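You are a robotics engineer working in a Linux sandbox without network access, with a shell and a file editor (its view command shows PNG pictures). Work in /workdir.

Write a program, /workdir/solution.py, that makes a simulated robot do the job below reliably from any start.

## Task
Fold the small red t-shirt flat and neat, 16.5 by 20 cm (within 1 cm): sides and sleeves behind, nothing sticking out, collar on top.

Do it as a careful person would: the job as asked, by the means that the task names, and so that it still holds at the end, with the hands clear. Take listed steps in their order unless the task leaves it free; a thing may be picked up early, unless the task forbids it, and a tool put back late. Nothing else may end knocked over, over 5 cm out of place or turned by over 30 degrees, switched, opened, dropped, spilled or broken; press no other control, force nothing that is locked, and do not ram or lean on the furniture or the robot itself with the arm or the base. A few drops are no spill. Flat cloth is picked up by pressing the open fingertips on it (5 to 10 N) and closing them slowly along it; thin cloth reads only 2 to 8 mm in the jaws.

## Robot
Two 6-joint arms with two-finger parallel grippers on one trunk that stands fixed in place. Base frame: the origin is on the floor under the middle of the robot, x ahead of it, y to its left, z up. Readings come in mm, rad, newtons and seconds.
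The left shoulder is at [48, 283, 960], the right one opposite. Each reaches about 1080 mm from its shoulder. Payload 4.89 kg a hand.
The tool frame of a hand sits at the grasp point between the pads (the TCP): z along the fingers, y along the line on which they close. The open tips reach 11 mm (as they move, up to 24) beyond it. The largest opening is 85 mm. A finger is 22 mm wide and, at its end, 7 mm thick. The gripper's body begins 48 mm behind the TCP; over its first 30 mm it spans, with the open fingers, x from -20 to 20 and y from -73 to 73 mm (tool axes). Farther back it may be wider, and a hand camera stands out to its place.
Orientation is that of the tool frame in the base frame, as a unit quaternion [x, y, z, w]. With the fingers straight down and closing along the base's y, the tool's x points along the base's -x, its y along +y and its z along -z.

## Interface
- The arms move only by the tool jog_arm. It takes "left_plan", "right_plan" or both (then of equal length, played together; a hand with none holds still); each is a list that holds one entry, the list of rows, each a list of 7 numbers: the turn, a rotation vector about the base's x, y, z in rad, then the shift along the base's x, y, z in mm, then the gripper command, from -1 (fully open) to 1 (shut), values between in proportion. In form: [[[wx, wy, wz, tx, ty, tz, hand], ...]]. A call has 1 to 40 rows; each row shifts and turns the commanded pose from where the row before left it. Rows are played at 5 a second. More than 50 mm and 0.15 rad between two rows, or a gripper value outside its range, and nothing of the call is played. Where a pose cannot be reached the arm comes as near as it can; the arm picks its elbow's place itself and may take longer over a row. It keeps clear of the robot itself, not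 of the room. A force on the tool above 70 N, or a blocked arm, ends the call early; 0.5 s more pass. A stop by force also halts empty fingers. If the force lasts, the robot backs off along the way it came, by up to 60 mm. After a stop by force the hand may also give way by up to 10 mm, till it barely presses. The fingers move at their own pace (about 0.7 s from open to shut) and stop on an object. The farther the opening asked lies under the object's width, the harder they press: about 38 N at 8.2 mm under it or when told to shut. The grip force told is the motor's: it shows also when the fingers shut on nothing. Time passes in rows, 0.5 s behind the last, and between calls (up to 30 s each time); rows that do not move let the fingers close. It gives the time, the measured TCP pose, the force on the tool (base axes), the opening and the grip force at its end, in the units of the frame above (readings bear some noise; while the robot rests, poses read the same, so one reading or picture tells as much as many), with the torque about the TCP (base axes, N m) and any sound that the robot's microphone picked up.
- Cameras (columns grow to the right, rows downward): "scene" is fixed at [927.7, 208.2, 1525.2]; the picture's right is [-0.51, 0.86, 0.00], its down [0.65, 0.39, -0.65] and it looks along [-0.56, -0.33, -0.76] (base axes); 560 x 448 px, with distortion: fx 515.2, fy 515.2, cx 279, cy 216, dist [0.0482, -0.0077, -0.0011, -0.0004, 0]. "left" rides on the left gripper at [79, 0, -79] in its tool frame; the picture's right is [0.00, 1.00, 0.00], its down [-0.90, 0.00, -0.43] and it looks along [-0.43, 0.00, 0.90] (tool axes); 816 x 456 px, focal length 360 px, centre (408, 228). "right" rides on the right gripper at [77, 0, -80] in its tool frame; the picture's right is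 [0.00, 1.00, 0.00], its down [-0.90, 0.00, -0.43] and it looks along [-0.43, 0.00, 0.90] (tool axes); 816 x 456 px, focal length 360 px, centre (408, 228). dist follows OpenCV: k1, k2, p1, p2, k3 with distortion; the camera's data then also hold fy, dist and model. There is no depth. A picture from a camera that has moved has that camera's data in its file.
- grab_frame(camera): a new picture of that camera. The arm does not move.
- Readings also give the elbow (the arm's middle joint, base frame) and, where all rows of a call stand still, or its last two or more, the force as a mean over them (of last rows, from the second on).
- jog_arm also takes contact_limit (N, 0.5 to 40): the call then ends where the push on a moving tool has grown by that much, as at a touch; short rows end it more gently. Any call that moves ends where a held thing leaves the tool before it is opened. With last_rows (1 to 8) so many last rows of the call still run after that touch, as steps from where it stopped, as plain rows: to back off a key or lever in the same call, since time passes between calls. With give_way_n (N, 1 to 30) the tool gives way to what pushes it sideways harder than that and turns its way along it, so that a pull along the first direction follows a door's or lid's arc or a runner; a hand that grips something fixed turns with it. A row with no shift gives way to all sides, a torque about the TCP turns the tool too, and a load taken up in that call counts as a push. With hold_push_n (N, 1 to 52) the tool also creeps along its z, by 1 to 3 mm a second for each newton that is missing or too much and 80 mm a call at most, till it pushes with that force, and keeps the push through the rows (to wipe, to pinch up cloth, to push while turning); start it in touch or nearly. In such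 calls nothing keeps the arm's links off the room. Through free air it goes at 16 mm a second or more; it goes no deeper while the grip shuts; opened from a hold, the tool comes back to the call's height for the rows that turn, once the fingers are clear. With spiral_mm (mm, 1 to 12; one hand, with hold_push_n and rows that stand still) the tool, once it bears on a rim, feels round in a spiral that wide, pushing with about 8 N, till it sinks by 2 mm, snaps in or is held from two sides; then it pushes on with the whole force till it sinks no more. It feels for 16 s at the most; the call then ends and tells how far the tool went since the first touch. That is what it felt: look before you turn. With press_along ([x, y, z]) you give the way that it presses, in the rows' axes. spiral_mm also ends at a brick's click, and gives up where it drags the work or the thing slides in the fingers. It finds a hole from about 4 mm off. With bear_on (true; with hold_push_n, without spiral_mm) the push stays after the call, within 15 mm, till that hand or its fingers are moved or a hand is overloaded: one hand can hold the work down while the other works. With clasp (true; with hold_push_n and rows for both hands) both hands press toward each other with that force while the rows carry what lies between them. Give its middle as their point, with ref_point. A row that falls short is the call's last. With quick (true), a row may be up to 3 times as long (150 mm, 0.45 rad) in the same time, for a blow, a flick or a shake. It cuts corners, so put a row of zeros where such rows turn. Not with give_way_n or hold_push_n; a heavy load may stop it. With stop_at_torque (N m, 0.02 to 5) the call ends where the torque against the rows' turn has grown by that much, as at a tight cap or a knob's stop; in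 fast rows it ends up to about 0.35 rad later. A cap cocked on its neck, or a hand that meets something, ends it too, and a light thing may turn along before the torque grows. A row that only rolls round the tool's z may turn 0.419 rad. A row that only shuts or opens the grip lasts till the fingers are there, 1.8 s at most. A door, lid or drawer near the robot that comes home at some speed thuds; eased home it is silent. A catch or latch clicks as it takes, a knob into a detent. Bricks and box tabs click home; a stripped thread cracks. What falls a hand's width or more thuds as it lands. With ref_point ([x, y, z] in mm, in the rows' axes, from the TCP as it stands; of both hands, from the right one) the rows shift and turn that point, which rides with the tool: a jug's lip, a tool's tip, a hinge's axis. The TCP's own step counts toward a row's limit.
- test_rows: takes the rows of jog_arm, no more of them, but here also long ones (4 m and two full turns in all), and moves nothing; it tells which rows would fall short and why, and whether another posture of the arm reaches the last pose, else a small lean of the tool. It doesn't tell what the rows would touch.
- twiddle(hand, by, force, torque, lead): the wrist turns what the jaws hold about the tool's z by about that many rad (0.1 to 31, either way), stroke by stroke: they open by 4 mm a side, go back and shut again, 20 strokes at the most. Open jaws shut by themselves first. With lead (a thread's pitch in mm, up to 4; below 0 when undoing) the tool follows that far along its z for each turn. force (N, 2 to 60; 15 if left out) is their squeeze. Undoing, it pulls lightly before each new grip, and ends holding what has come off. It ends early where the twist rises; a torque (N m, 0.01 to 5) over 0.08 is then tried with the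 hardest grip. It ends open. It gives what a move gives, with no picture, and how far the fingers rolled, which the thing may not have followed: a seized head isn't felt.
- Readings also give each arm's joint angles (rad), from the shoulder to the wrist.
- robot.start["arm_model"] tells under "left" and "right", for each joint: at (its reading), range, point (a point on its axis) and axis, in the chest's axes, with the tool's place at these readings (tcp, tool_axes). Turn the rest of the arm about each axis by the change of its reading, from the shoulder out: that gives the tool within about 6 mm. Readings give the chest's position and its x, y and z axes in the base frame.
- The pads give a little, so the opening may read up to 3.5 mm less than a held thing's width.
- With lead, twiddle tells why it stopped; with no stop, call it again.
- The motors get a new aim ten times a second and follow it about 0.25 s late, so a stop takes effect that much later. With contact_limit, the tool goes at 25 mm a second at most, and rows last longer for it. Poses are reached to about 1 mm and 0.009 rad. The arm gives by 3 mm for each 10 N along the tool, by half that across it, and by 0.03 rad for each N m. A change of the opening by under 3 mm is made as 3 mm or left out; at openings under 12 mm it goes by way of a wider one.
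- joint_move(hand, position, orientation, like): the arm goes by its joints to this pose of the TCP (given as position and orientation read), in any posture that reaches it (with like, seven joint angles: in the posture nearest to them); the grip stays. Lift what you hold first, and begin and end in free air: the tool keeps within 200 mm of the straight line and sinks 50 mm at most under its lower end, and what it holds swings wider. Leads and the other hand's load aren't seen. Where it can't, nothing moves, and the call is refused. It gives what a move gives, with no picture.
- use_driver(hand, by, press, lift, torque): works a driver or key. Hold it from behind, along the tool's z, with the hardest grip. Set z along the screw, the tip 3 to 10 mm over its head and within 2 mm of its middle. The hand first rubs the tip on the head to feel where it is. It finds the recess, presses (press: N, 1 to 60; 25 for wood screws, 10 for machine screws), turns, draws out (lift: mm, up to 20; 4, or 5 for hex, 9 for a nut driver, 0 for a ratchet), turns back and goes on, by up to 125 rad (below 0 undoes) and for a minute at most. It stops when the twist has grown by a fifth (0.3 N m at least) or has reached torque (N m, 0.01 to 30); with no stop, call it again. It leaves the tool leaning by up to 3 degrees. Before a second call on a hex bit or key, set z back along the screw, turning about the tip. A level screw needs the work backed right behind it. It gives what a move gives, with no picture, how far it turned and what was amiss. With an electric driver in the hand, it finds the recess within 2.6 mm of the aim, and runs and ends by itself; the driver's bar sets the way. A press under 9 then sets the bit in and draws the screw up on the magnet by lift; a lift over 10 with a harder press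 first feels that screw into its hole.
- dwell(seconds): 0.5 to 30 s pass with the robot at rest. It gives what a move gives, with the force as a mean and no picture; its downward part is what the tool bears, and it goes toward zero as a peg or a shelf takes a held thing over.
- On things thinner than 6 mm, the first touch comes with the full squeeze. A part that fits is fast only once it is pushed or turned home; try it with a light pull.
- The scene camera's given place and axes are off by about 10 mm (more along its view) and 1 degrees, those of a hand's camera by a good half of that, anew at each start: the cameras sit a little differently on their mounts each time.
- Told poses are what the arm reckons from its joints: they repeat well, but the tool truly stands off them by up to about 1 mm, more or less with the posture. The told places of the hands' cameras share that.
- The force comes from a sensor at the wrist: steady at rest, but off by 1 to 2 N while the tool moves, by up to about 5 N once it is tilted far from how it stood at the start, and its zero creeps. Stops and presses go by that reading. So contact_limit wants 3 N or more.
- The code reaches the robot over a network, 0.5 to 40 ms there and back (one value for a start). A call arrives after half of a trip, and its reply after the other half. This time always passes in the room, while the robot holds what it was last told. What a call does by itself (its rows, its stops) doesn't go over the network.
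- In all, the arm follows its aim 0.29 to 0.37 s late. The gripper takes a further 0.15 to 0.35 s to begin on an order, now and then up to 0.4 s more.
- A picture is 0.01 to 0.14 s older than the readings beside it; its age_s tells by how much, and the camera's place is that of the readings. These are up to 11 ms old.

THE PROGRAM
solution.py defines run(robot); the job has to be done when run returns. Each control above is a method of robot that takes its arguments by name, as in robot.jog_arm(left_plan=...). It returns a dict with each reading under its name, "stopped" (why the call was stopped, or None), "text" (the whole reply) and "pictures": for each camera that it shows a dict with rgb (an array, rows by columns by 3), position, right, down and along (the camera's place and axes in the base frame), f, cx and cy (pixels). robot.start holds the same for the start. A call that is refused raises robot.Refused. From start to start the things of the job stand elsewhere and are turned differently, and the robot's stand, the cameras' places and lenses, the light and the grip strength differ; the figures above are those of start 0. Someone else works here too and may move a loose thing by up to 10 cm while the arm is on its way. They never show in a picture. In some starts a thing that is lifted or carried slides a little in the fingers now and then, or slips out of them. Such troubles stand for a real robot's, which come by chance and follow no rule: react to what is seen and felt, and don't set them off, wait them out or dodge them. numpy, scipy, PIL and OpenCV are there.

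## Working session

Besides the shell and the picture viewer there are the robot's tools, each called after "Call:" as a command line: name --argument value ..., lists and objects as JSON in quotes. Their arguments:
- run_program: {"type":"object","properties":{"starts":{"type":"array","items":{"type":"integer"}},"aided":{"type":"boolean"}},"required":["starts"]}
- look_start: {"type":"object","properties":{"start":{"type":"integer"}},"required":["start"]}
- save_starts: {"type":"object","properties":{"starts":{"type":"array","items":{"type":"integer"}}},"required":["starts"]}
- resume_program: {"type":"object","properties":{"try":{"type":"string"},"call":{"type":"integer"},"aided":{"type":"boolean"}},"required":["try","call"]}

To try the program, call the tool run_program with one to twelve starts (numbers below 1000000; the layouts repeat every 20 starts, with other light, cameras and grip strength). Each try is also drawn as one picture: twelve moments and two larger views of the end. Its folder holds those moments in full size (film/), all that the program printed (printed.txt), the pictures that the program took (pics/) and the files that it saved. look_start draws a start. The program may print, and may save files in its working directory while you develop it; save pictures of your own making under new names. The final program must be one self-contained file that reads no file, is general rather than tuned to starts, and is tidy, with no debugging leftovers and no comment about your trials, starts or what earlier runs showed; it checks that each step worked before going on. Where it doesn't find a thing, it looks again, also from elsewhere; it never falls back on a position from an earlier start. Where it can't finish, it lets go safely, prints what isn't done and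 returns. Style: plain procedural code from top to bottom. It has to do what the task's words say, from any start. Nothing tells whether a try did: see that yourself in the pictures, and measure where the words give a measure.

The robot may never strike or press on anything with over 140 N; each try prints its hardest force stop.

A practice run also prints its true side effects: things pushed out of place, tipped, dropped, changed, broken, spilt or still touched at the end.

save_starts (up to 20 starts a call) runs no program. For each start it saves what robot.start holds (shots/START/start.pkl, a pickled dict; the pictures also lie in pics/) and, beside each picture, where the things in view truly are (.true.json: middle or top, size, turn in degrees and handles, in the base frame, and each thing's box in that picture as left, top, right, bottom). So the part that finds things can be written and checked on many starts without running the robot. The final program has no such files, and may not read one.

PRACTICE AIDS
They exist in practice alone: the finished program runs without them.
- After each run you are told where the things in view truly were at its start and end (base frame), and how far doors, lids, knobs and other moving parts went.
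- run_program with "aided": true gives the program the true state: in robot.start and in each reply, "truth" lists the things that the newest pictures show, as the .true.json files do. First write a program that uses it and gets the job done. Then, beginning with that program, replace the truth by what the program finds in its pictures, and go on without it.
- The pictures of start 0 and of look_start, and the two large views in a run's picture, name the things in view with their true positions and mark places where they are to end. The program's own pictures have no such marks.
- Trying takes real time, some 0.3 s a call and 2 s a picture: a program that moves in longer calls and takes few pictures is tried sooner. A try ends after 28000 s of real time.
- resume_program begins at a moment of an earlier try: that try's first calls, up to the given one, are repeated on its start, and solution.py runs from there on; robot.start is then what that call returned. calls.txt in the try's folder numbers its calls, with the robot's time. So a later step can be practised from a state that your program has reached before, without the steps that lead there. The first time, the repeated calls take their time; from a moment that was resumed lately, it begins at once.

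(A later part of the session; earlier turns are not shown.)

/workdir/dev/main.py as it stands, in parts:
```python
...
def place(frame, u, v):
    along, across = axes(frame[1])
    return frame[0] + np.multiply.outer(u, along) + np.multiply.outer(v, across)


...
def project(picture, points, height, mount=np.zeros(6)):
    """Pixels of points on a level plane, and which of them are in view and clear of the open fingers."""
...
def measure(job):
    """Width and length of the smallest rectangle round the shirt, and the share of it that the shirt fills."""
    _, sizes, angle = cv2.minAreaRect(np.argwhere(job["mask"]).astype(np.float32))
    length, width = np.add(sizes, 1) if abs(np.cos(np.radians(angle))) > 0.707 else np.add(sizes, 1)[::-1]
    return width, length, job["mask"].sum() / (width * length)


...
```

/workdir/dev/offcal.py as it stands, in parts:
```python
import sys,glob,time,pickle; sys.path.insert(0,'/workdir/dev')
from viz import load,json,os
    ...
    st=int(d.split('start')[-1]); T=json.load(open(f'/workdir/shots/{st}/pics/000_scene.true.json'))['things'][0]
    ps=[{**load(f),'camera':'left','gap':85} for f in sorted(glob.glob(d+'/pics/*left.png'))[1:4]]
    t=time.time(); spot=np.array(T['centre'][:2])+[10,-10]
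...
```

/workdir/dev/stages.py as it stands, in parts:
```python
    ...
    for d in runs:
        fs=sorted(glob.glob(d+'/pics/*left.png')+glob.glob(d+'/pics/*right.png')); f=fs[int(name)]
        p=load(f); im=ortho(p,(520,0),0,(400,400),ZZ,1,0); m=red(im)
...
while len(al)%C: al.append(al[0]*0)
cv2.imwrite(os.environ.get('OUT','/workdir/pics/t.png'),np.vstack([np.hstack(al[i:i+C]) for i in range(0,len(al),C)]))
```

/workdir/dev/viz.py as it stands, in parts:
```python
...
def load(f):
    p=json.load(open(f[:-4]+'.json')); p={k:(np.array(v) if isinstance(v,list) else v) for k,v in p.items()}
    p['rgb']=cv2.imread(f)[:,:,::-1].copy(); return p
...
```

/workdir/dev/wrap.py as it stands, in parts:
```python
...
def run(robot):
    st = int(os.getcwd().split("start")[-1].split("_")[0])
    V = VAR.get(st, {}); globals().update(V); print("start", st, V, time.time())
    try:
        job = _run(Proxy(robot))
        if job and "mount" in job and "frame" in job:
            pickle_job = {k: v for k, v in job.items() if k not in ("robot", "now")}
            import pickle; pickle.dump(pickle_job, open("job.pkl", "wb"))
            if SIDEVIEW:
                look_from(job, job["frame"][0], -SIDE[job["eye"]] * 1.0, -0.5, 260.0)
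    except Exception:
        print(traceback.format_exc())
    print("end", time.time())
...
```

Call:
run_program --starts '[21,27,30,32]' --aided true

```text
start 21: the program ran to its end; ended at 81 s after 33 calls; force stops 0; side effects: none; picture: runs/010_start21/film.png
truly, at the start (base frame, mm): small red t-shirt middle [596.0, -98.0, 742.0], its own corners (two of the hem, then the upper outer ends) [[390.0, 52.0, 742.0], [391.0, -249.0, 742.0], [698.0, -328.0, 743.0], [696.0, 133.0, 743.0]], the middle of its top edge [776.0, -97.0, 742.0], 100% lying open
truly, at the end (base frame, mm): small red t-shirt middle [578.0, -78.0, 750.0], its own corners (two of the hem, then the upper outer ends) [[722.0, -61.0, 742.0], [590.0, -169.0, 756.0], [591.0, -75.0, 741.0], [676.0, 29.0, 741.0]], the middle of its top edge [627.0, -165.0, 746.0], 41% lying open
solution.py:547: RuntimeWarning: All-NaN slice encountered
  job["crease"] = -np.nanmedian(edge(job["mask"].T, -1)[MAP - 70:MAP + 70])

start 27: the program ran to its end; ended at 112 s after 41 calls; force stops 0; side effects: none; picture: runs/010_start27/film.png
truly, at the start (base frame, mm): small red t-shirt middle [547.0, 98.0, 742.0], its own corners (two of the hem, then the upper outer ends) [[299.0, 151.0, 742.0], [422.0, -124.0, 742.0], [734.0, -71.0, 743.0], [545.0, 349.0, 743.0]], the middle of its top edge [712.0, 172.0, 742.0], 100% lying open; yellow gumdrop middle [1000.0, -85.0, 750.0], turned 0.0 degrees
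truly, at the end (base frame, mm): small red t-shirt middle [514.0, 90.0, 753.0], its own corners (two of the hem, then the upper outer ends) [[576.0, 165.0, 742.0], [581.0, 146.0, 742.0], [513.0, 101.0, 756.0], [532.0, 86.0, 741.0]], the middle of its top edge [581.0, 158.0, 758.0], 28% lying open

start 30: the program ran to its end; ended at 116 s after 41 calls; force stops 0; side effects: none; picture: runs/010_start30/film.png
truly, at the start (base frame, mm): small red t-shirt middle [552.0, 120.0, 742.0], its own corners (two of the hem, then the upper outer ends) [[346.0, 269.0, 742.0], [348.0, -32.0, 742.0], [655.0, -110.0, 743.0], [651.0, 351.0, 743.0]], the middle of its top edge [732.0, 121.0, 742.0], 100% lying open
truly, at the end (base frame, mm): small red t-shirt middle [528.0, 106.0, 752.0], its own corners (two of the hem, then the upper outer ends) [[595.0, 176.0, 741.0], [608.0, 156.0, 742.0], [520.0, 126.0, 751.0], [530.0, 108.0, 741.0]], the middle of its top edge [597.0, 175.0, 756.0], 28% lying open

start 32: the program ran to its end; ended at 113 s after 41 calls; force stops 0; side effects: none; picture: runs/010_start32/film.png
truly, at the start (base frame, mm): small red t-shirt middle [559.0, -101.0, 742.0], its own corners (two of the hem, then the upper outer ends) [[376.0, 76.0, 742.0], [336.0, -223.0, 742.0], [628.0, -342.0, 743.0], [689.0, 114.0, 743.0]], the middle of its top edge [737.0, -125.0, 742.0], 100% lying open
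truly, at the end (base frame, mm): small red t-shirt middle [527.0, -94.0, 754.0], its own corners (two of the hem, then the upper outer ends) [[613.0, -137.0, 742.0], [577.0, -152.0, 742.0], [565.0, -74.0, 741.0], [524.0, -121.0, 752.0]], the middle of its top edge [597.0, -161.0, 753.0], 27% lying open
```

```bash
cd /workdir; cat runs/010_start21/log.txt | cut -c1-330; echo; grep -v '#' runs/010_start27/log.txt;  grep -v '#' runs/010_start30/log.txt;  grep -v '#' runs/010_start32/log.txt
```

```text
start 21 {} 1798263529.1557667
   #1 jog 7 {} t=2.1 real 3  ([450.1, 340.1, 1013.5], [0.6, 0.4, -0.2], 85.3) ([565.1, -96.7, 1144.2], [0.2, -0.5, -0.4], 85.3)
   #2 grab_frame {'camera': 'right'} [{'centre': [596.0, -98.0, 742.0], 'top_z': 749.0, 'neck': [776.0, -97.0, 742.0]}]
   #3 jog 10 {} t=4.8 real 3  ([450.5, 340.0, 1014.4], [0.4, -0.1, -0.6], 85.3) ([558.2, -52.5, 1077.5], [0.5, -0.6, 0.5], 85.3)
   #4 grab_frame {'camera': 'right'} [{'centre': [596.0, -98.0, 742.0], 'top_z': 749.0, 'neck': [776.0, -97.0, 742.0]}]
   #5 jog 19 {} t=9.2 real 5  ([450.5, 340.0, 1014.4], [0.7, -0.4, -0.3], 85.3) ([575.8, -72.1, 1126.2], [-0.3, -0.7, -0.3], 85.3)
   #6 grab_frame {'camera': 'right'} [{'centre': [596.0, -98.0, 742.0], 'top_z': 749.0, 'neck': [776.0, -97.0, 742.0]}]
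survey [ -7.4   -1.64 -10.15  -0.02   0.     0.  ] 743.0412894658928 0.0 0.99012226 True [590.02 -96.22] -0.003490658503988631
   #10 jog 19 {} t=17.0 real 5  ([587.4, 13.5, 789.6], [0.1, 0.2, -0.2], 34.4) ([586.9, -205.3, 789.4], [0.3, -0.1, 0.4], 34.4)
   #11 jog 8 {'contact_limit': 4} t=19.0 real 39 stopped in row 7 (right hand): the force on the tool changed by as much as was asked; the commanded pose now lies on the row's line, as far along as the tool got ([588.0, 13.9, 765.5], [-0.1, -0.4, 1.8], 34.9) ([587.2, -205.6, 765.6], [-0.3, -0.2, 2.1], 34.4)
     !! ["stopped in row 7 (right hand): the force on the tool changed by as much as was asked; the commanded pose now lies on the row's line, as far along as the tool got"]
   #12 grab_frame {'camera': 'right'} [{'centre': [596.0, -98.0, 742.0], 'top_z': 748.0, 'neck': [776.0, -97.0, 742.0]}]
moved? 0
   #13 jog 10 {'hold_push_n': 7.0} t=26.7 real 195  ([588.5, 13.3, 766.3], [1.4, -0.4, 6.8], 4.4) ([587.6, -205.8, 766.3], [1.9, 0.3, 7.0], 3.6)
pinch 740.5001920568488 [4.4, 3.6]
   #14 jog 11 {} t=29.6 real 78  ([657.9, 15.2, 981.1], [0.7, -0.5, -0.3], 4.0) ([656.1, -208.3, 981.4], [0.0, 0.5, -0.7], 3.6)
   #15 jog 28 {} t=35.8 real 85  ([581.3, 64.2, 769.5], [0.7, -0.8, -2.8], 3.6) ([431.2, -99.8, 769.9], [-0.7, -1.1, 0.2], 3.1)
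   #16 jog 7 {} t=37.9 real 10  ([569.8, 74.8, 806.4], [1.1, -0.4, -3.0], 19.5) ([419.6, -89.5, 807.6], [-1.2, -0.6, -0.3], 20.4)
   #17 jog 15 {} t=41.7 real 3  ([450.0, 339.8, 1005.3], [0.5, 0.0, -0.3], 85.3) ([450.3, -339.1, 1004.7], [-0.5, 0.2, 0.2], 85.3)
   #18 jog 9 {} t=45.0 real 5  ([450.2, 339.7, 1003.5], [0.5, -0.2, 0.1], 85.3) ([609.7, -88.1, 1076.8], [0.2, -0.1, -0.2], 85.3)
   #19 grab_frame {'camera': 'right'} [{'centre': [573.0, -83.0, 747.0], 'top_z': 763.0, 'neck': [644.0, -150.0, 746.0]}]
look (array([578.47, -88.12]), np.float64(-0.75)) 0.9957175850868225 (np.float64(382.0), np.float64(202.0), np.float64(0.7841480483126847))
crease -97.5 102.5
   #20 jog 23 {} t=50.7 real 9  ([467.1, -93.8, 791.6], [0.2, 0.5, 0.0], 44.3) ([563.6, -182.3, 790.5], [-0.1, 0.1, 0.3], 44.1)
   #21 jog 8 {'contact_limit': 4} t=52.6 real 13 stopped in row 7 (right hand): the force on the tool changed by as much as was asked; the commanded pose now lies on the row's line, as far along as the tool got ([468.2, -93.5, 767.0], [-0.2, 0.0, 1.8], 44.3) ([563.9, -182.6, 768.2], [-0.6, 0.0, 2.8], 44.3)
     !! ["stopped in row 7 (right hand): the force on the tool changed by as much as was asked; the commanded pose now lies on the row's line, as far along as the tool got"]
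   #22 grab_frame {'camera': 'right'} [{'centre': [573.0, -83.0, 746.0], 'top_z': 764.0, 'neck': [644.0, -150.0, 746.0]}]
moved? 0
   #23 jog 13 {'hold_push_n': 7.0} t=57.0 real 42  ([468.2, -93.7, 768.4], [-0.1, -1.1, 6.6], 6.7) ([564.4, -182.9, 769.9], [-1.3, -0.5, 7.9], 7.1)
pinch 741.2008163216308 [6.7, 7.1]
   #24 jog 11 {} t=59.9 real 23  ([572.7, 20.8, 904.4], [1.3, -0.2, 0.0], 6.3) ([669.0, -70.5, 905.5], [-1.1, 0.3, -0.5], 7.1)
   #25 jog 13 {} t=63.1 real 26  ([458.2, -102.1, 768.9], [-0.1, -2.7, 0.2], 6.1) ([556.6, -191.6, 769.6], [0.1, 1.7, 2.9], 6.7)
   #26 jog 7 {} t=66.0 real 16  ([445.2, -115.3, 804.9], [-1.4, -1.8, -1.1], 24.4) ([543.4, -206.0, 804.6], [0.1, 0.7, 0.7], 23.9)
   #27 jog 17 {} t=70.9 real 4  ([451.8, 340.5, 1005.7], [0.0, -0.9, -0.4], 85.3) ([450.2, -338.8, 1004.5], [0.3, -0.1, -0.2], 85.3)
   #28 jog 10 {} t=74.5 real 5  ([449.0, 339.4, 1005.9], [0.5, 0.2, -0.1], 85.3) ([608.8, -88.7, 1077.5], [0.2, -0.5, 0.0], 85.3)
   #29 grab_frame {'camera': 'right'} [{'centre': [578.0, -78.0, 750.0], 'top_z': 771.0, 'neck': [627.0, -165.0, 746.0]}]
   #30 jog 9 {} t=77.2 real 2  ([449.4, 340.3, 1004.9], [0.1, -0.3, 0.4], 85.3) ([246.4, -80.9, 1076.7], [0.6, -0.8, -0.2], 85.3)
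   #31 grab_frame {'camera': 'right'} [{'centre': [578.0, -78.0, 750.0], 'top_z': 771.0, 'neck': [627.0, -165.0, 746.0]}]
   #32 jog 15 {} t=81.2 real 4  ([449.9, 340.0, 1005.1], [0.1, -0.1, -0.3], 85.3) ([580.2, -618.1, 1078.1], [0.3, 0.3, -0.2], 85.3)
   #33 grab_frame {'camera': 'right'} [{'centre': [578.0, -78.0, 750.0], 'top_z': 771.0, 'neck': [627.0, -165.0, 746.0]}]
look (array([  740.17, -1055.56]), np.float64(-0.1042281767620981)) 1.0 (np.float64(1.0), np.float64(1.0), np.float64(0.0))
Traceback (most recent call last):
  File "solution.py", line 597, in run
    job = _run(Proxy(robot))
  File "solution.py", line 561, in run
    fold_side(job, -sign, False)
    ~~~~~~~~~^^^^^^^^^^^^^^^^^^^
  File "solution.py", line 530, in fold_side
    rows = np.arange(int(job["crease"]) + 15, int(LENGTH / 2) - 35)
                     ~~~^^^^^^^^^^^^^^^
ValueError: cannot convert float NaN to integer

end 1798264128.186026

start 27 {} 1798263531.7612188
survey [-0.96 -1.11  2.16  0.    0.01 -0.  ] 742.9083056006326 2.5476216160917336e-05 0.99033344 True [541.82  95.21] 0.42586033748661645
     !! ["stopped in row 7 (left hand): the force on the tool changed by as much as was asked; the commanded pose now lies on the row's line, as far along as the tool got"]
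moved? 0
pinch 740.6002400331246 [4.3, 4.3]
look (array([532.21,  87.71]), np.float64(0.75)) 0.9986103773117065 (np.float64(379.0), np.float64(205.0), np.float64(0.8003089001866271))
crease -100.5 102.5
     !! ["stopped in row 8 (left hand): the force on the tool changed by as much as was asked; the commanded pose now lies on the row's line, as far along as the tool got"]
moved? 0
pinch 741.6001918616678 [6.7, 7.9]
look (array([519.84,  98.06]), np.float64(0.7587266462599717)) 0.9860499501228333 (np.float64(270.0), np.float64(203.0), np.float64(0.8175515416894727))
other edge [75.5 76.5 76.5 77.5 78.5 79.5 80.5 81.5 81.5 82.5] 86.2018864502086 79.55423544349719
     !! ["stopped in row 8 (right hand): the force on the tool changed by as much as was asked; the commanded pose now lies on the row's line, as far along as the tool got"]
moved? 0
pinch 738.9002398352333 [7.2, 6.7]
look (array([517.74,  98.8 ]), np.float64(0.7674532925199433)) 0.9898829460144043 (np.float64(169.2509002685547), np.float64(205.1485137939453), np.float64(0.9196588576988436))
Folded: 169 x 205 mm, fill 0.920
end 1798264338.4576266
start 30 {} 1798263529.8852394
survey [ 5.18 -3.09 15.72  0.    0.   -0.01] 738.6607850308815 2.627958750491844e-05 0.9900368 True [548.09 120.8 ] 0.02967059728390363
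     !! ["stopped in row 7 (right hand): the force on the tool changed by as much as was asked; the commanded pose now lies on the row's line, as far along as the tool got"]
moved? 0
pinch 740.0011999868002 [4.5, 3.5]
look (array([540.44, 106.91]), np.float64(0.75)) 0.996400773525238 (np.float64(377.0), np.float64(201.0), np.float64(0.7804214999274186))
crease -96.5 102.5
     !! ["stopped in row 7 (right hand): the force on the tool changed by as much as was asked; the commanded pose now lies on the row's line, as far along as the tool got"]
moved? 0
pinch 740.8000480006241 [6.7, 7.0]
look (array([532.5 , 113.34]), np.float64(0.723820061220085)) 0.9904871582984924 (np.float64(258.7088317871094), np.float64(199.6057891845703), np.float64(0.8198137087151639))
other edge [75.5 76.5 76.5 78.5 80.5 81.5 83.5 84.5 84.5 85.5] 86.64786254133207 76.16870571563533
     !! ["stopped in row 8 (right hand): the force on the tool changed by as much as was asked; the commanded pose now lies on the row's line, as far along as the tool got"]
moved? 0
pinch 738.0003841732621 [6.4, 8.0]
look (array([531.9 , 115.48]), np.float64(0.75)) 0.9958406090736389 (np.float64(170.5061798095703), np.float64(208.38681030273438), np.float64(0.8956625477398403))
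Folded: 171 x 208 mm, fill 0.896
end 1798264359.6088312
start 32 {} 1798263531.5039046
survey [ 6.55  1.72 -9.45 -0.    0.01 -0.01] 748.4552005218382 0.0 0.99026936 True [553.02 -98.97] -0.13089969389957468
     !! ["stopped in row 8 (right hand): the force on the tool changed by as much as was asked; the commanded pose now lies on the row's line, as far along as the tool got"]
moved? 0
pinch 740.1003840795045 [4.8, 4.5]
look (array([544.28, -90.91]), np.float64(-0.75)) 0.997958779335022 (np.float64(385.99993896484375), np.float64(202.99996948242188), np.float64(0.7913553067586522))
crease -98.5 102.5
     !! ["stopped in row 7 (right hand): the force on the tool changed by as much as was asked; the commanded pose now lies on the row's line, as far along as the tool got"]
moved? 0
pinch 740.5004801925573 [7.3, 8.4]
look (array([ 532.69, -103.35]), np.float64(-0.75)) 0.9807702898979187 (np.float64(270.8464660644531), np.float64(201.701416015625), np.float64(0.8254055368377233))
other edge [76.5 78.5 78.5 79.5 79.5 80.5 79.5 78.5 77.5 75.5] 82.48046269115301 84.51758181959525
     !! ["stopped in row 7 (left hand): the force on the tool changed by as much as was asked; the commanded pose now lies on the row's line, as far along as the tool got"]
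moved? 0
pinch 738.3008643396855 [7.6, 7.3]
look (array([ 531.32, -104.83]), np.float64(-0.7325467074800567)) 0.9973226189613342 (np.float64(170.0524444580078), np.float64(203.72415161132812), np.float64(0.8998149457960446))
Folded: 170 x 204 mm, fill 0.900
end 1798264346.4922924
```

View /workdir/runs/010_start21/film.png

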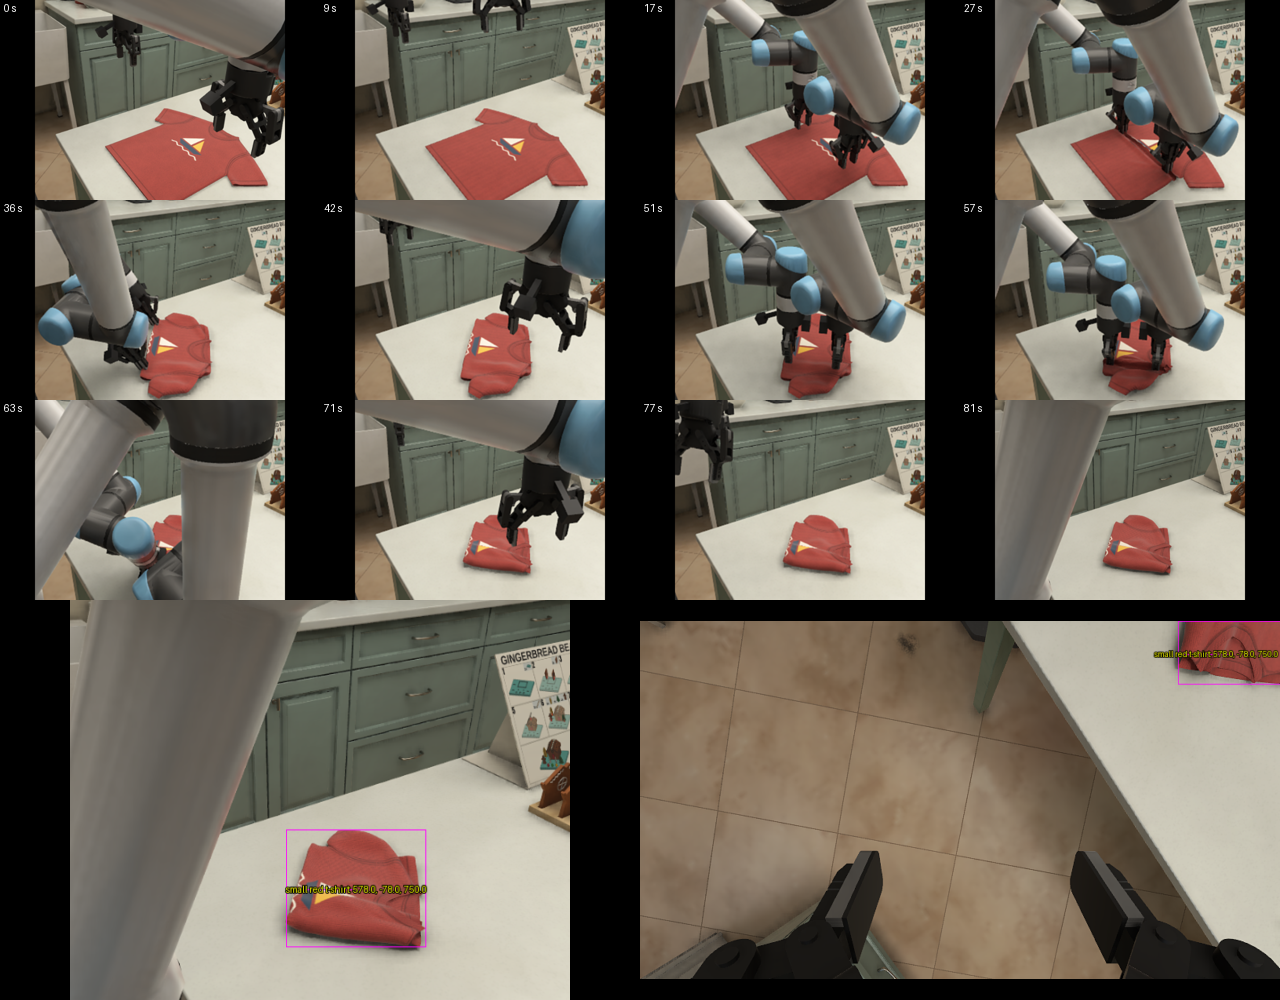

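View /workdir/runs/010_start27/film.png

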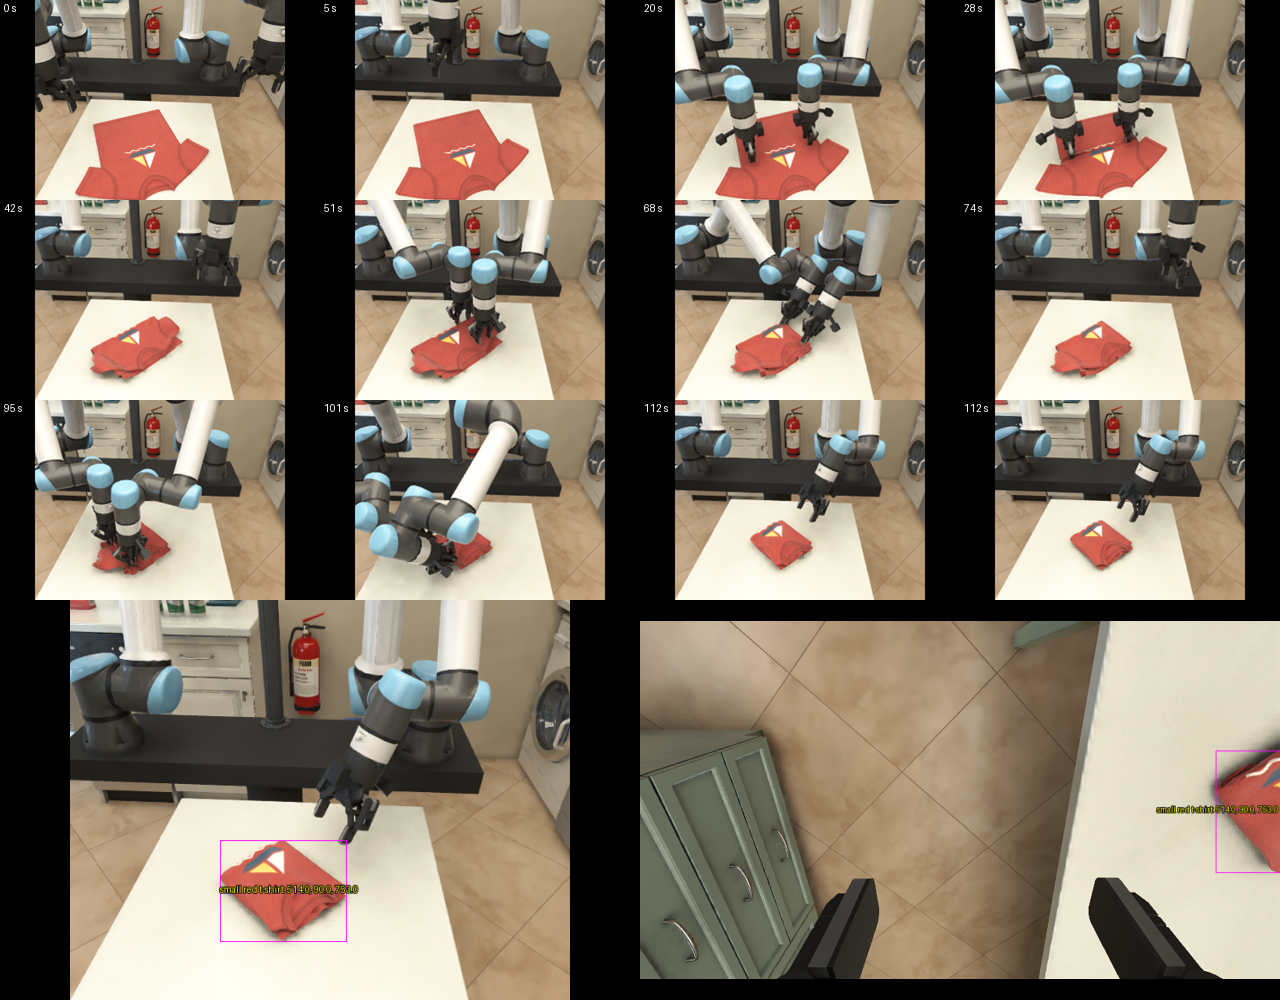

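```bash
cd /workdir; ls runs/010_start27/pics runs/010_start27; cat > dev/fin.py <<'EOF'
import sys,glob,pickle,re; sys.path.insert(0,'/workdir/dev')
from viz import load,os
from main import *
# fin.py "glob": final top view (calibrated) + side view for each run
runs=sorted(sum([glob.glob(g) for g in sys.argv[1].split(',')],[]),key=lambda d:(d.split('_')[0],int(d.split('start')[-1]))); tiles=[]
S=float(os.environ.get('S',1.4)); C=int(os.environ.get('C',4)); SV=int(os.environ.get('SV',1))
for d in runs:
    if not os.path.exists(d+'/job.pkl'): continue
    job=pickle.load(open(d+'/job.pkl','rb')); fs=sorted(glob.glob(d+'/pics/*left.png')+glob.glob(d+'/pics/*right.png'))
    p={**load(fs[int(os.environ.get('N',-2))]),'camera':'left','gap':85}
    a=125-np.arange(int(250*S))/S; b=110-np.arange(int(220*S))/S
    pts=place(job['frame'],*np.meshgrid(a,b,indexing='ij'))
    c,r,_=project(p,pts,job['table']+13,job['mount']); im=cv2.remap(p['rgb'][...,::-1].copy(),c,r,cv2.INTER_CUBIC)
    k=170/np.median(im[100:200,100:200,2]); im=np.clip(im*k,0,255).astype(np.uint8)
    log=open(d+'/log.txt').read(); tz=re.findall(r"'top_z': ([\d.]+)",log)
    cv2.putText(im,"%s %.0fx%.0f f%.2f z%s"%(d.split('start')[-1],*measure(job),tz[-1][:3] if tz else ''),(4,16),0,.55,(255,0,0),2)
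    if SV:
        q=cv2.imread(fs[-1])[20:300,208:608]; q=cv2.resize(q,(im.shape[1],int(im.shape[1]*280/400)),interpolation=cv2.INTER_AREA)
        im=np.vstack([im,np.clip(q*k,0,255).astype(np.uint8)])
    tiles.append(im)
while len(tiles)%C: tiles.append(tiles[0]*0)
cv2.imwrite(os.environ.get('OUT','/workdir/pics/t.png'),np.vstack([np.hstack(tiles[i:i+C]) for i in range(0,len(tiles),C)]))
EOF
sed -i 's/look_from(job, job\["frame"\]\[0\], -SIDE\[job\["eye"\]\] \* 1.0, -0.5, 260.0)/look_from(job, job["frame"][0], -SIDE[job["eye"]] * 1.0, -0.5, 260.0)/' dev/wrap.py; S=2 C=3 python dev/fin.py "runs/010_*"
```

```text
runs/010_start27:
calls.txt
film
film.png
job.pkl
log.txt
pics
printed.txt
solution.py

runs/010_start27/pics:
000_left.json
000_left.png
000_right.json
000_right.png
000_scene.json
000_scene.png
002_left.json
002_left.png
005_left.json
005_left.png
007_left.json
007_left.png
015_left.json
015_left.png
025_left.json
025_left.png
029_left.json
029_left.png
039_left.json
039_left.png
043_left.json
043_left.png
053_left.json
053_left.png
056_left.json
056_left.png
```

View /workdir/pics/t.png

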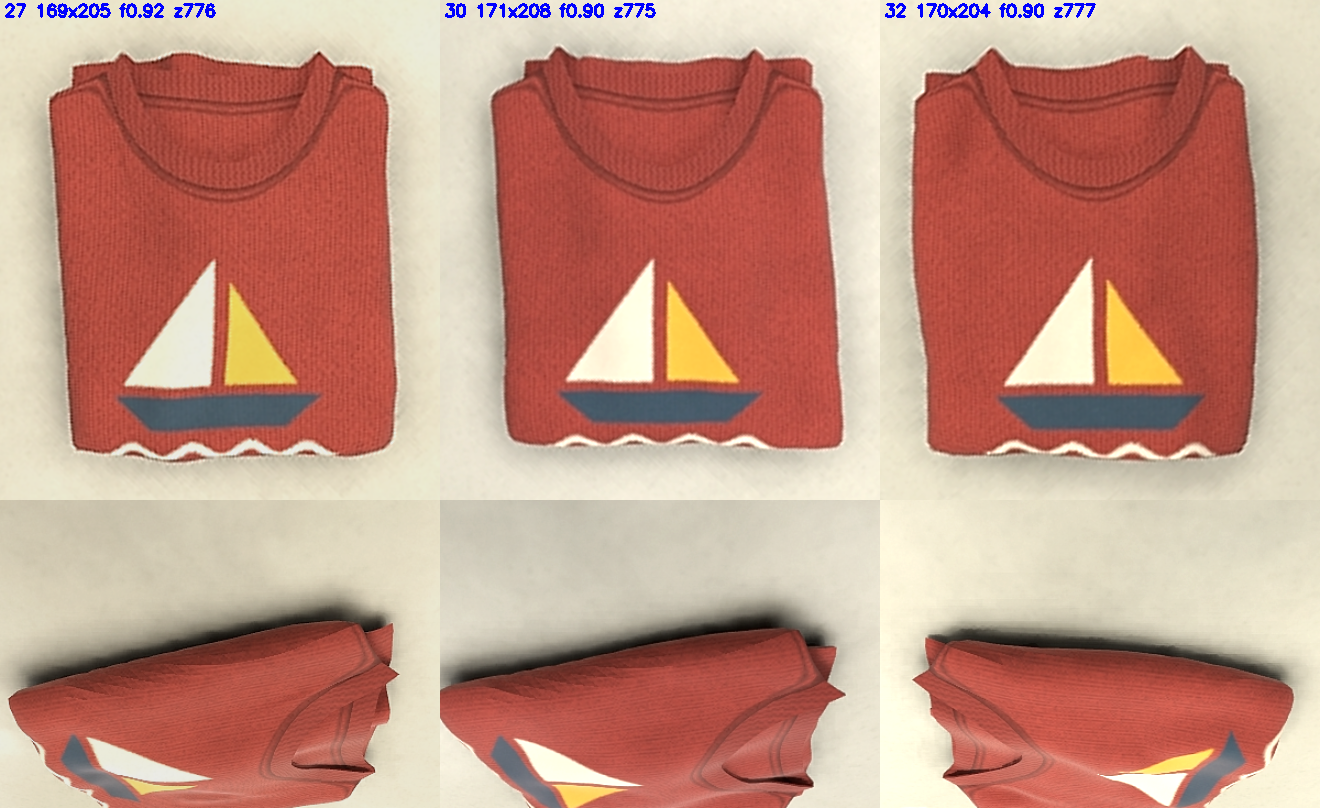

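```bash
cd /workdir; cat shots/1/pics/000_scene.true.json | head -c 1500; echo; cat runs/010_start27/printed.txt; grep -n "jog\|grab" runs/010_start27/log.txt | cut -c1-220 | tail -32
```

```text
{"time_s": 0.0, "things": [{"name": "small red t-shirt", "centre": [596.0, -98.0, 742.0], "corners": [[391.0, -249.0, 742.0], [697.0, -328.0, 743.0], [696.0, 132.0, 743.0], [390.0, 52.0, 742.0]], "top_z": 749.0, "own_corners": [[390.0, 52.0, 742.0], [391.0, -249.0, 742.0], [697.0, -328.0, 743.0], [696.0, 132.0, 743.0]], "lies_open": 1.0, "neck": [776.0, -98.0, 742.0], "box": [154, 214, 479, 450]}]}
9:   #10 jog 19 {} t=17.9 real 6  ([496.8, 196.6, 790.4], [-0.3, -0.7, -0.3], 33.6) ([587.7, -5.0, 789.5], [1.7, -0.2, 0.7], 34.3)
10:   #11 jog 8 {'contact_limit': 4} t=19.9 real 32 stopped in row 7 (left hand): the force on the tool changed by as much as was asked; the commanded pose now lies on the row's line, as far along as the tool got ([497.2
12:   #12 grab_frame {'camera': 'left'} [{'centre': [547.0, 98.0, 742.0], 'top_z': 748.0, 'neck': [712.0, 172.0, 742.0]}]
14:   #13 jog 10 {'hold_push_n': 7.0} t=27.9 real 160  ([497.5, 195.8, 766.4], [-0.4, -0.5, 7.5], 4.3) ([587.9, -4.7, 766.5], [0.0, -0.3, 5.6], 4.3)
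16:   #14 jog 11 {} t=30.9 real 97  ([559.6, 227.3, 981.4], [1.0, -1.0, -0.4], 4.1) ([652.0, 21.7, 982.0], [0.4, 0.8, -0.3], 4.1)
17:   #15 jog 25 {} t=36.5 real 82  ([381.0, 100.0, 770.1], [0.0, -0.8, -0.1], 4.1) ([534.1, -64.8, 770.1], [1.1, 0.7, 0.6], 4.1)
18:   #16 jog 7 {} t=38.6 real 11  ([369.2, 89.5, 807.3], [-0.3, -0.5, -1.0], 19.9) ([523.2, -75.3, 807.4], [0.7, 0.2, -0.4], 19.9)
19:   #17 jog 15 {} t=42.4 real 3  ([449.9, 339.7, 1004.1], [0.4, -1.3, -0.4], 84.7) ([449.2, -340.7, 1004.2], [0.8, 0.0, 0.1], 84.7)
20:   #18 jog 9 {} t=45.1 real 3  ([561.5, 85.6, 1075.6], [0.3, -1.9, 1.3], 84.7) ([450.6, -339.4, 1004.4], [0.8, -0.4, 1.3], 84.7)
21:   #19 grab_frame {'camera': 'left'} [{'centre': [525.0, 83.0, 747.0], 'top_z': 778.0, 'neck': [598.0, 147.0, 747.0]}]
24:   #20 jog 23 {} t=50.8 real 4  ([515.9, 181.1, 790.7], [0.0, -0.2, 0.4], 43.9) ([418.2, 90.8, 790.3], [0.4, -0.1, 0.8], 44.9)
25:   #21 jog 8 {'contact_limit': 4} t=52.9 real 9 stopped in row 8 (left hand): the force on the tool changed by as much as was asked; the commanded pose now lies on the row's line, as far along as the tool got ([515.9,
27:   #22 grab_frame {'camera': 'left'} [{'centre': [525.0, 83.0, 747.0], 'top_z': 778.0, 'neck': [598.0, 147.0, 747.0]}]
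29:   #23 jog 13 {'hold_push_n': 7.0} t=61.5 real 90  ([515.7, 180.7, 768.8], [1.5, -2.7, 5.7], 6.7) ([419.6, 91.4, 768.8], [1.0, 1.6, 7.1], 7.9)
31:   #24 jog 11 {} t=64.6 real 26  ([621.9, 68.1, 905.7], [-0.8, -1.5, -0.7], 6.5) ([524.2, -24.3, 906.6], [1.4, 1.1, 0.5], 7.2)
32:   #25 jog 13 {} t=67.9 real 29  ([508.0, 190.8, 769.3], [-0.3, -1.7, 1.3], 6.5) ([409.9, 99.3, 768.8], [4.4, -0.9, 1.4], 6.7)
33:   #26 jog 7 {} t=70.0 real 14  ([495.5, 204.8, 805.2], [0.6, -2.5, -0.7], 24.5) ([396.7, 113.3, 804.7], [2.3, -1.5, -0.5], 23.5)
34:   #27 jog 18 {} t=74.5 real 7  ([450.1, 339.6, 1005.5], [0.5, -1.5, -0.4], 85.2) ([450.0, -339.8, 1005.7], [1.3, -1.0, 0.3], 84.7)
35:   #28 jog 9 {} t=77.1 real 4  ([562.7, 88.0, 1076.6], [1.5, -1.3, 0.5], 85.2) ([450.2, -340.0, 1005.9], [1.0, -0.4, 0.2], 84.7)
36:   #29 grab_frame {'camera': 'left'} [{'centre': [533.0, 73.0, 751.0], 'top_z': 771.0, 'neck': [585.0, 158.0, 755.0]}]
39:   #30 jog 21 {} t=82.4 real 5  ([612.2, 76.6, 792.2], [0.4, -1.3, 0.0], 44.4) ([521.3, -19.6, 791.7], [1.0, -0.5, 1.5], 43.9)
40:   #31 jog 8 {'contact_limit': 4} t=84.5 real 11 stopped in row 8 (right hand): the force on the tool changed by as much as was asked; the commanded pose now lies on the row's line, as far along as the tool got ([613.
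42:   #32 grab_frame {'camera': 'left'} [{'centre': [533.0, 73.0, 750.0], 'top_z': 771.0, 'neck': [585.0, 158.0, 755.0]}]
44:   #33 jog 13 {'hold_push_n': 7.0} t=94.6 real 93  ([613.1, 75.5, 768.2], [-0.4, -1.1, 7.0], 7.2) ([521.9, -19.0, 768.6], [2.9, -0.7, 7.6], 6.7)
46:   #34 jog 11 {} t=97.5 real 27  ([505.3, 190.0, 902.3], [-0.6, -2.0, 0.2], 7.2) ([413.1, 92.4, 903.1], [0.6, 0.9, 0.7], 6.5)
47:   #35 jog 13 {} t=100.8 real 26  ([613.6, 74.7, 766.5], [-0.6, -0.2, 2.3], 7.2) ([522.6, -21.3, 766.7], [0.2, 2.0, 2.9], 6.5)
48:   #36 jog 7 {} t=102.8 real 14  ([626.9, 60.6, 802.7], [0.8, -0.9, -0.1], 24.0) ([535.7, -34.9, 802.2], [0.1, 0.5, -0.5], 24.5)
49:   #37 jog 16 {} t=106.7 real 4  ([450.2, 340.1, 1002.6], [0.7, -1.8, -0.2], 85.2) ([449.5, -339.6, 1003.5], [0.9, 0.8, 0.3], 85.2)
50:   #38 jog 9 {} t=109.2 real 3  ([550.3, 98.9, 1074.0], [0.7, -0.8, 1.1], 85.2) ([450.2, -339.8, 1002.4], [0.5, -0.4, 1.2], 85.2)
51:   #39 grab_frame {'camera': 'left'} [{'centre': [514.0, 90.0, 753.0], 'top_z': 776.0, 'neck': [581.0, 158.0, 758.0]}]
54:   #40 jog 10 {} t=112.4 real 3  ([461.9, 186.6, 858.9], [0.3, -1.4, 0.1], 85.2) ([450.4, -339.7, 1003.2], [1.2, 0.1, 0.7], 85.2)
55:   #41 grab_frame {'camera': 'left'} [{'centre': [514.0, 90.0, 753.0], 'top_z': 776.0, 'neck': [581.0, 158.0, 758.0]}]
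```

```bash
cd /workdir; cat > dev/mid.py <<'EOF'
import sys,glob,pickle,re; sys.path.insert(0,'/workdir/dev')
from viz import load,os
from main import *
# mid.py "glob" idx: calibrated top view of the look pictures (index among 'look' lines)
runs=sorted(sum([glob.glob(g) for g in sys.argv[1].split(',')],[]),key=lambda d:(d.split('_')[0],int(d.split('start')[-1]))); tiles=[]
S=float(os.environ.get('S',1.0)); C=int(os.environ.get('C',3)); HV=int(os.environ.get('HV',225))
for d in runs:
    log=open(d+'/log.txt').read().split('\n'); fs=sorted(glob.glob(d+'/pics/*left.png')+glob.glob(d+'/pics/*right.png'))[2:]
    k=-1; looks=[]; tz=''
    for l in log:
        if 'grab_frame' in l and 'scene' not in l: k+=1; tz=(re.findall(r"'top_z': ([\d]+)",l) or [''])[0]
        if l.startswith('survey'): m=re.match(r'survey \[(.*?)\] (\S+)',l); mount=np.array(m[1].split(),float); cloth=float(m[2])
        if l.startswith('look'): n=[float(x) for x in re.findall(r'-?\d+\.\d*',l)]; looks.append((k,(np.array(n[:2]),n[2]),tz))
    if os.path.exists(d+'/job.pkl'): mount=pickle.load(open(d+'/job.pkl','rb'))['mount']
    for idx in sys.argv[2].split(','):
        if int(idx)>=len(looks): continue
        k,frame,tz=looks[int(idx)]; p={**load(fs[k]),'camera':'left','gap':85}
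        a=125-np.arange(int(250*S))/S; b=HV-np.arange(int(2*HV*S))/S
        c,r,_=project(p,place(frame,*np.meshgrid(a,b,indexing='ij')),cloth+4,mount); im=cv2.remap(p['rgb'][...,::-1].copy(),c,r,cv2.INTER_CUBIC)
        h,w=im.shape[:2]; im=np.clip(im*(170/np.median(im[h//3:h//2,w//2-40:w//2+40,2])),0,255).astype(np.uint8)
        tiles.append(cv2.putText(im,"%s z%s"%(d.split('start')[-1],tz),(4,16),0,.55,(255,0,0),2))
while len(tiles)%C: tiles.append(tiles[0]*0)
cv2.imwrite(os.environ.get('OUT','/workdir/pics/t.png'),np.vstack([np.hstack(tiles[i:i+C]) for i in range(0,len(tiles),C)]))
EOF
S=1.3 C=2 python dev/mid.py "runs/010_*" 0,1
```

```text
/workdir/dev/mid.py:20: RuntimeWarning: divide by zero encountered in scalar divide
  h,w=im.shape[:2]; im=np.clip(im*(170/np.median(im[h//3:h//2,w//2-40:w//2+40,2])),0,255).astype(np.uint8)
/workdir/dev/mid.py:20: RuntimeWarning: invalid value encountered in multiply
  h,w=im.shape[:2]; im=np.clip(im*(170/np.median(im[h//3:h//2,w//2-40:w//2+40,2])),0,255).astype(np.uint8)
/workdir/dev/mid.py:20: RuntimeWarning: invalid value encountered in cast
  h,w=im.shape[:2]; im=np.clip(im*(170/np.median(im[h//3:h//2,w//2-40:w//2+40,2])),0,255).astype(np.uint8)
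```

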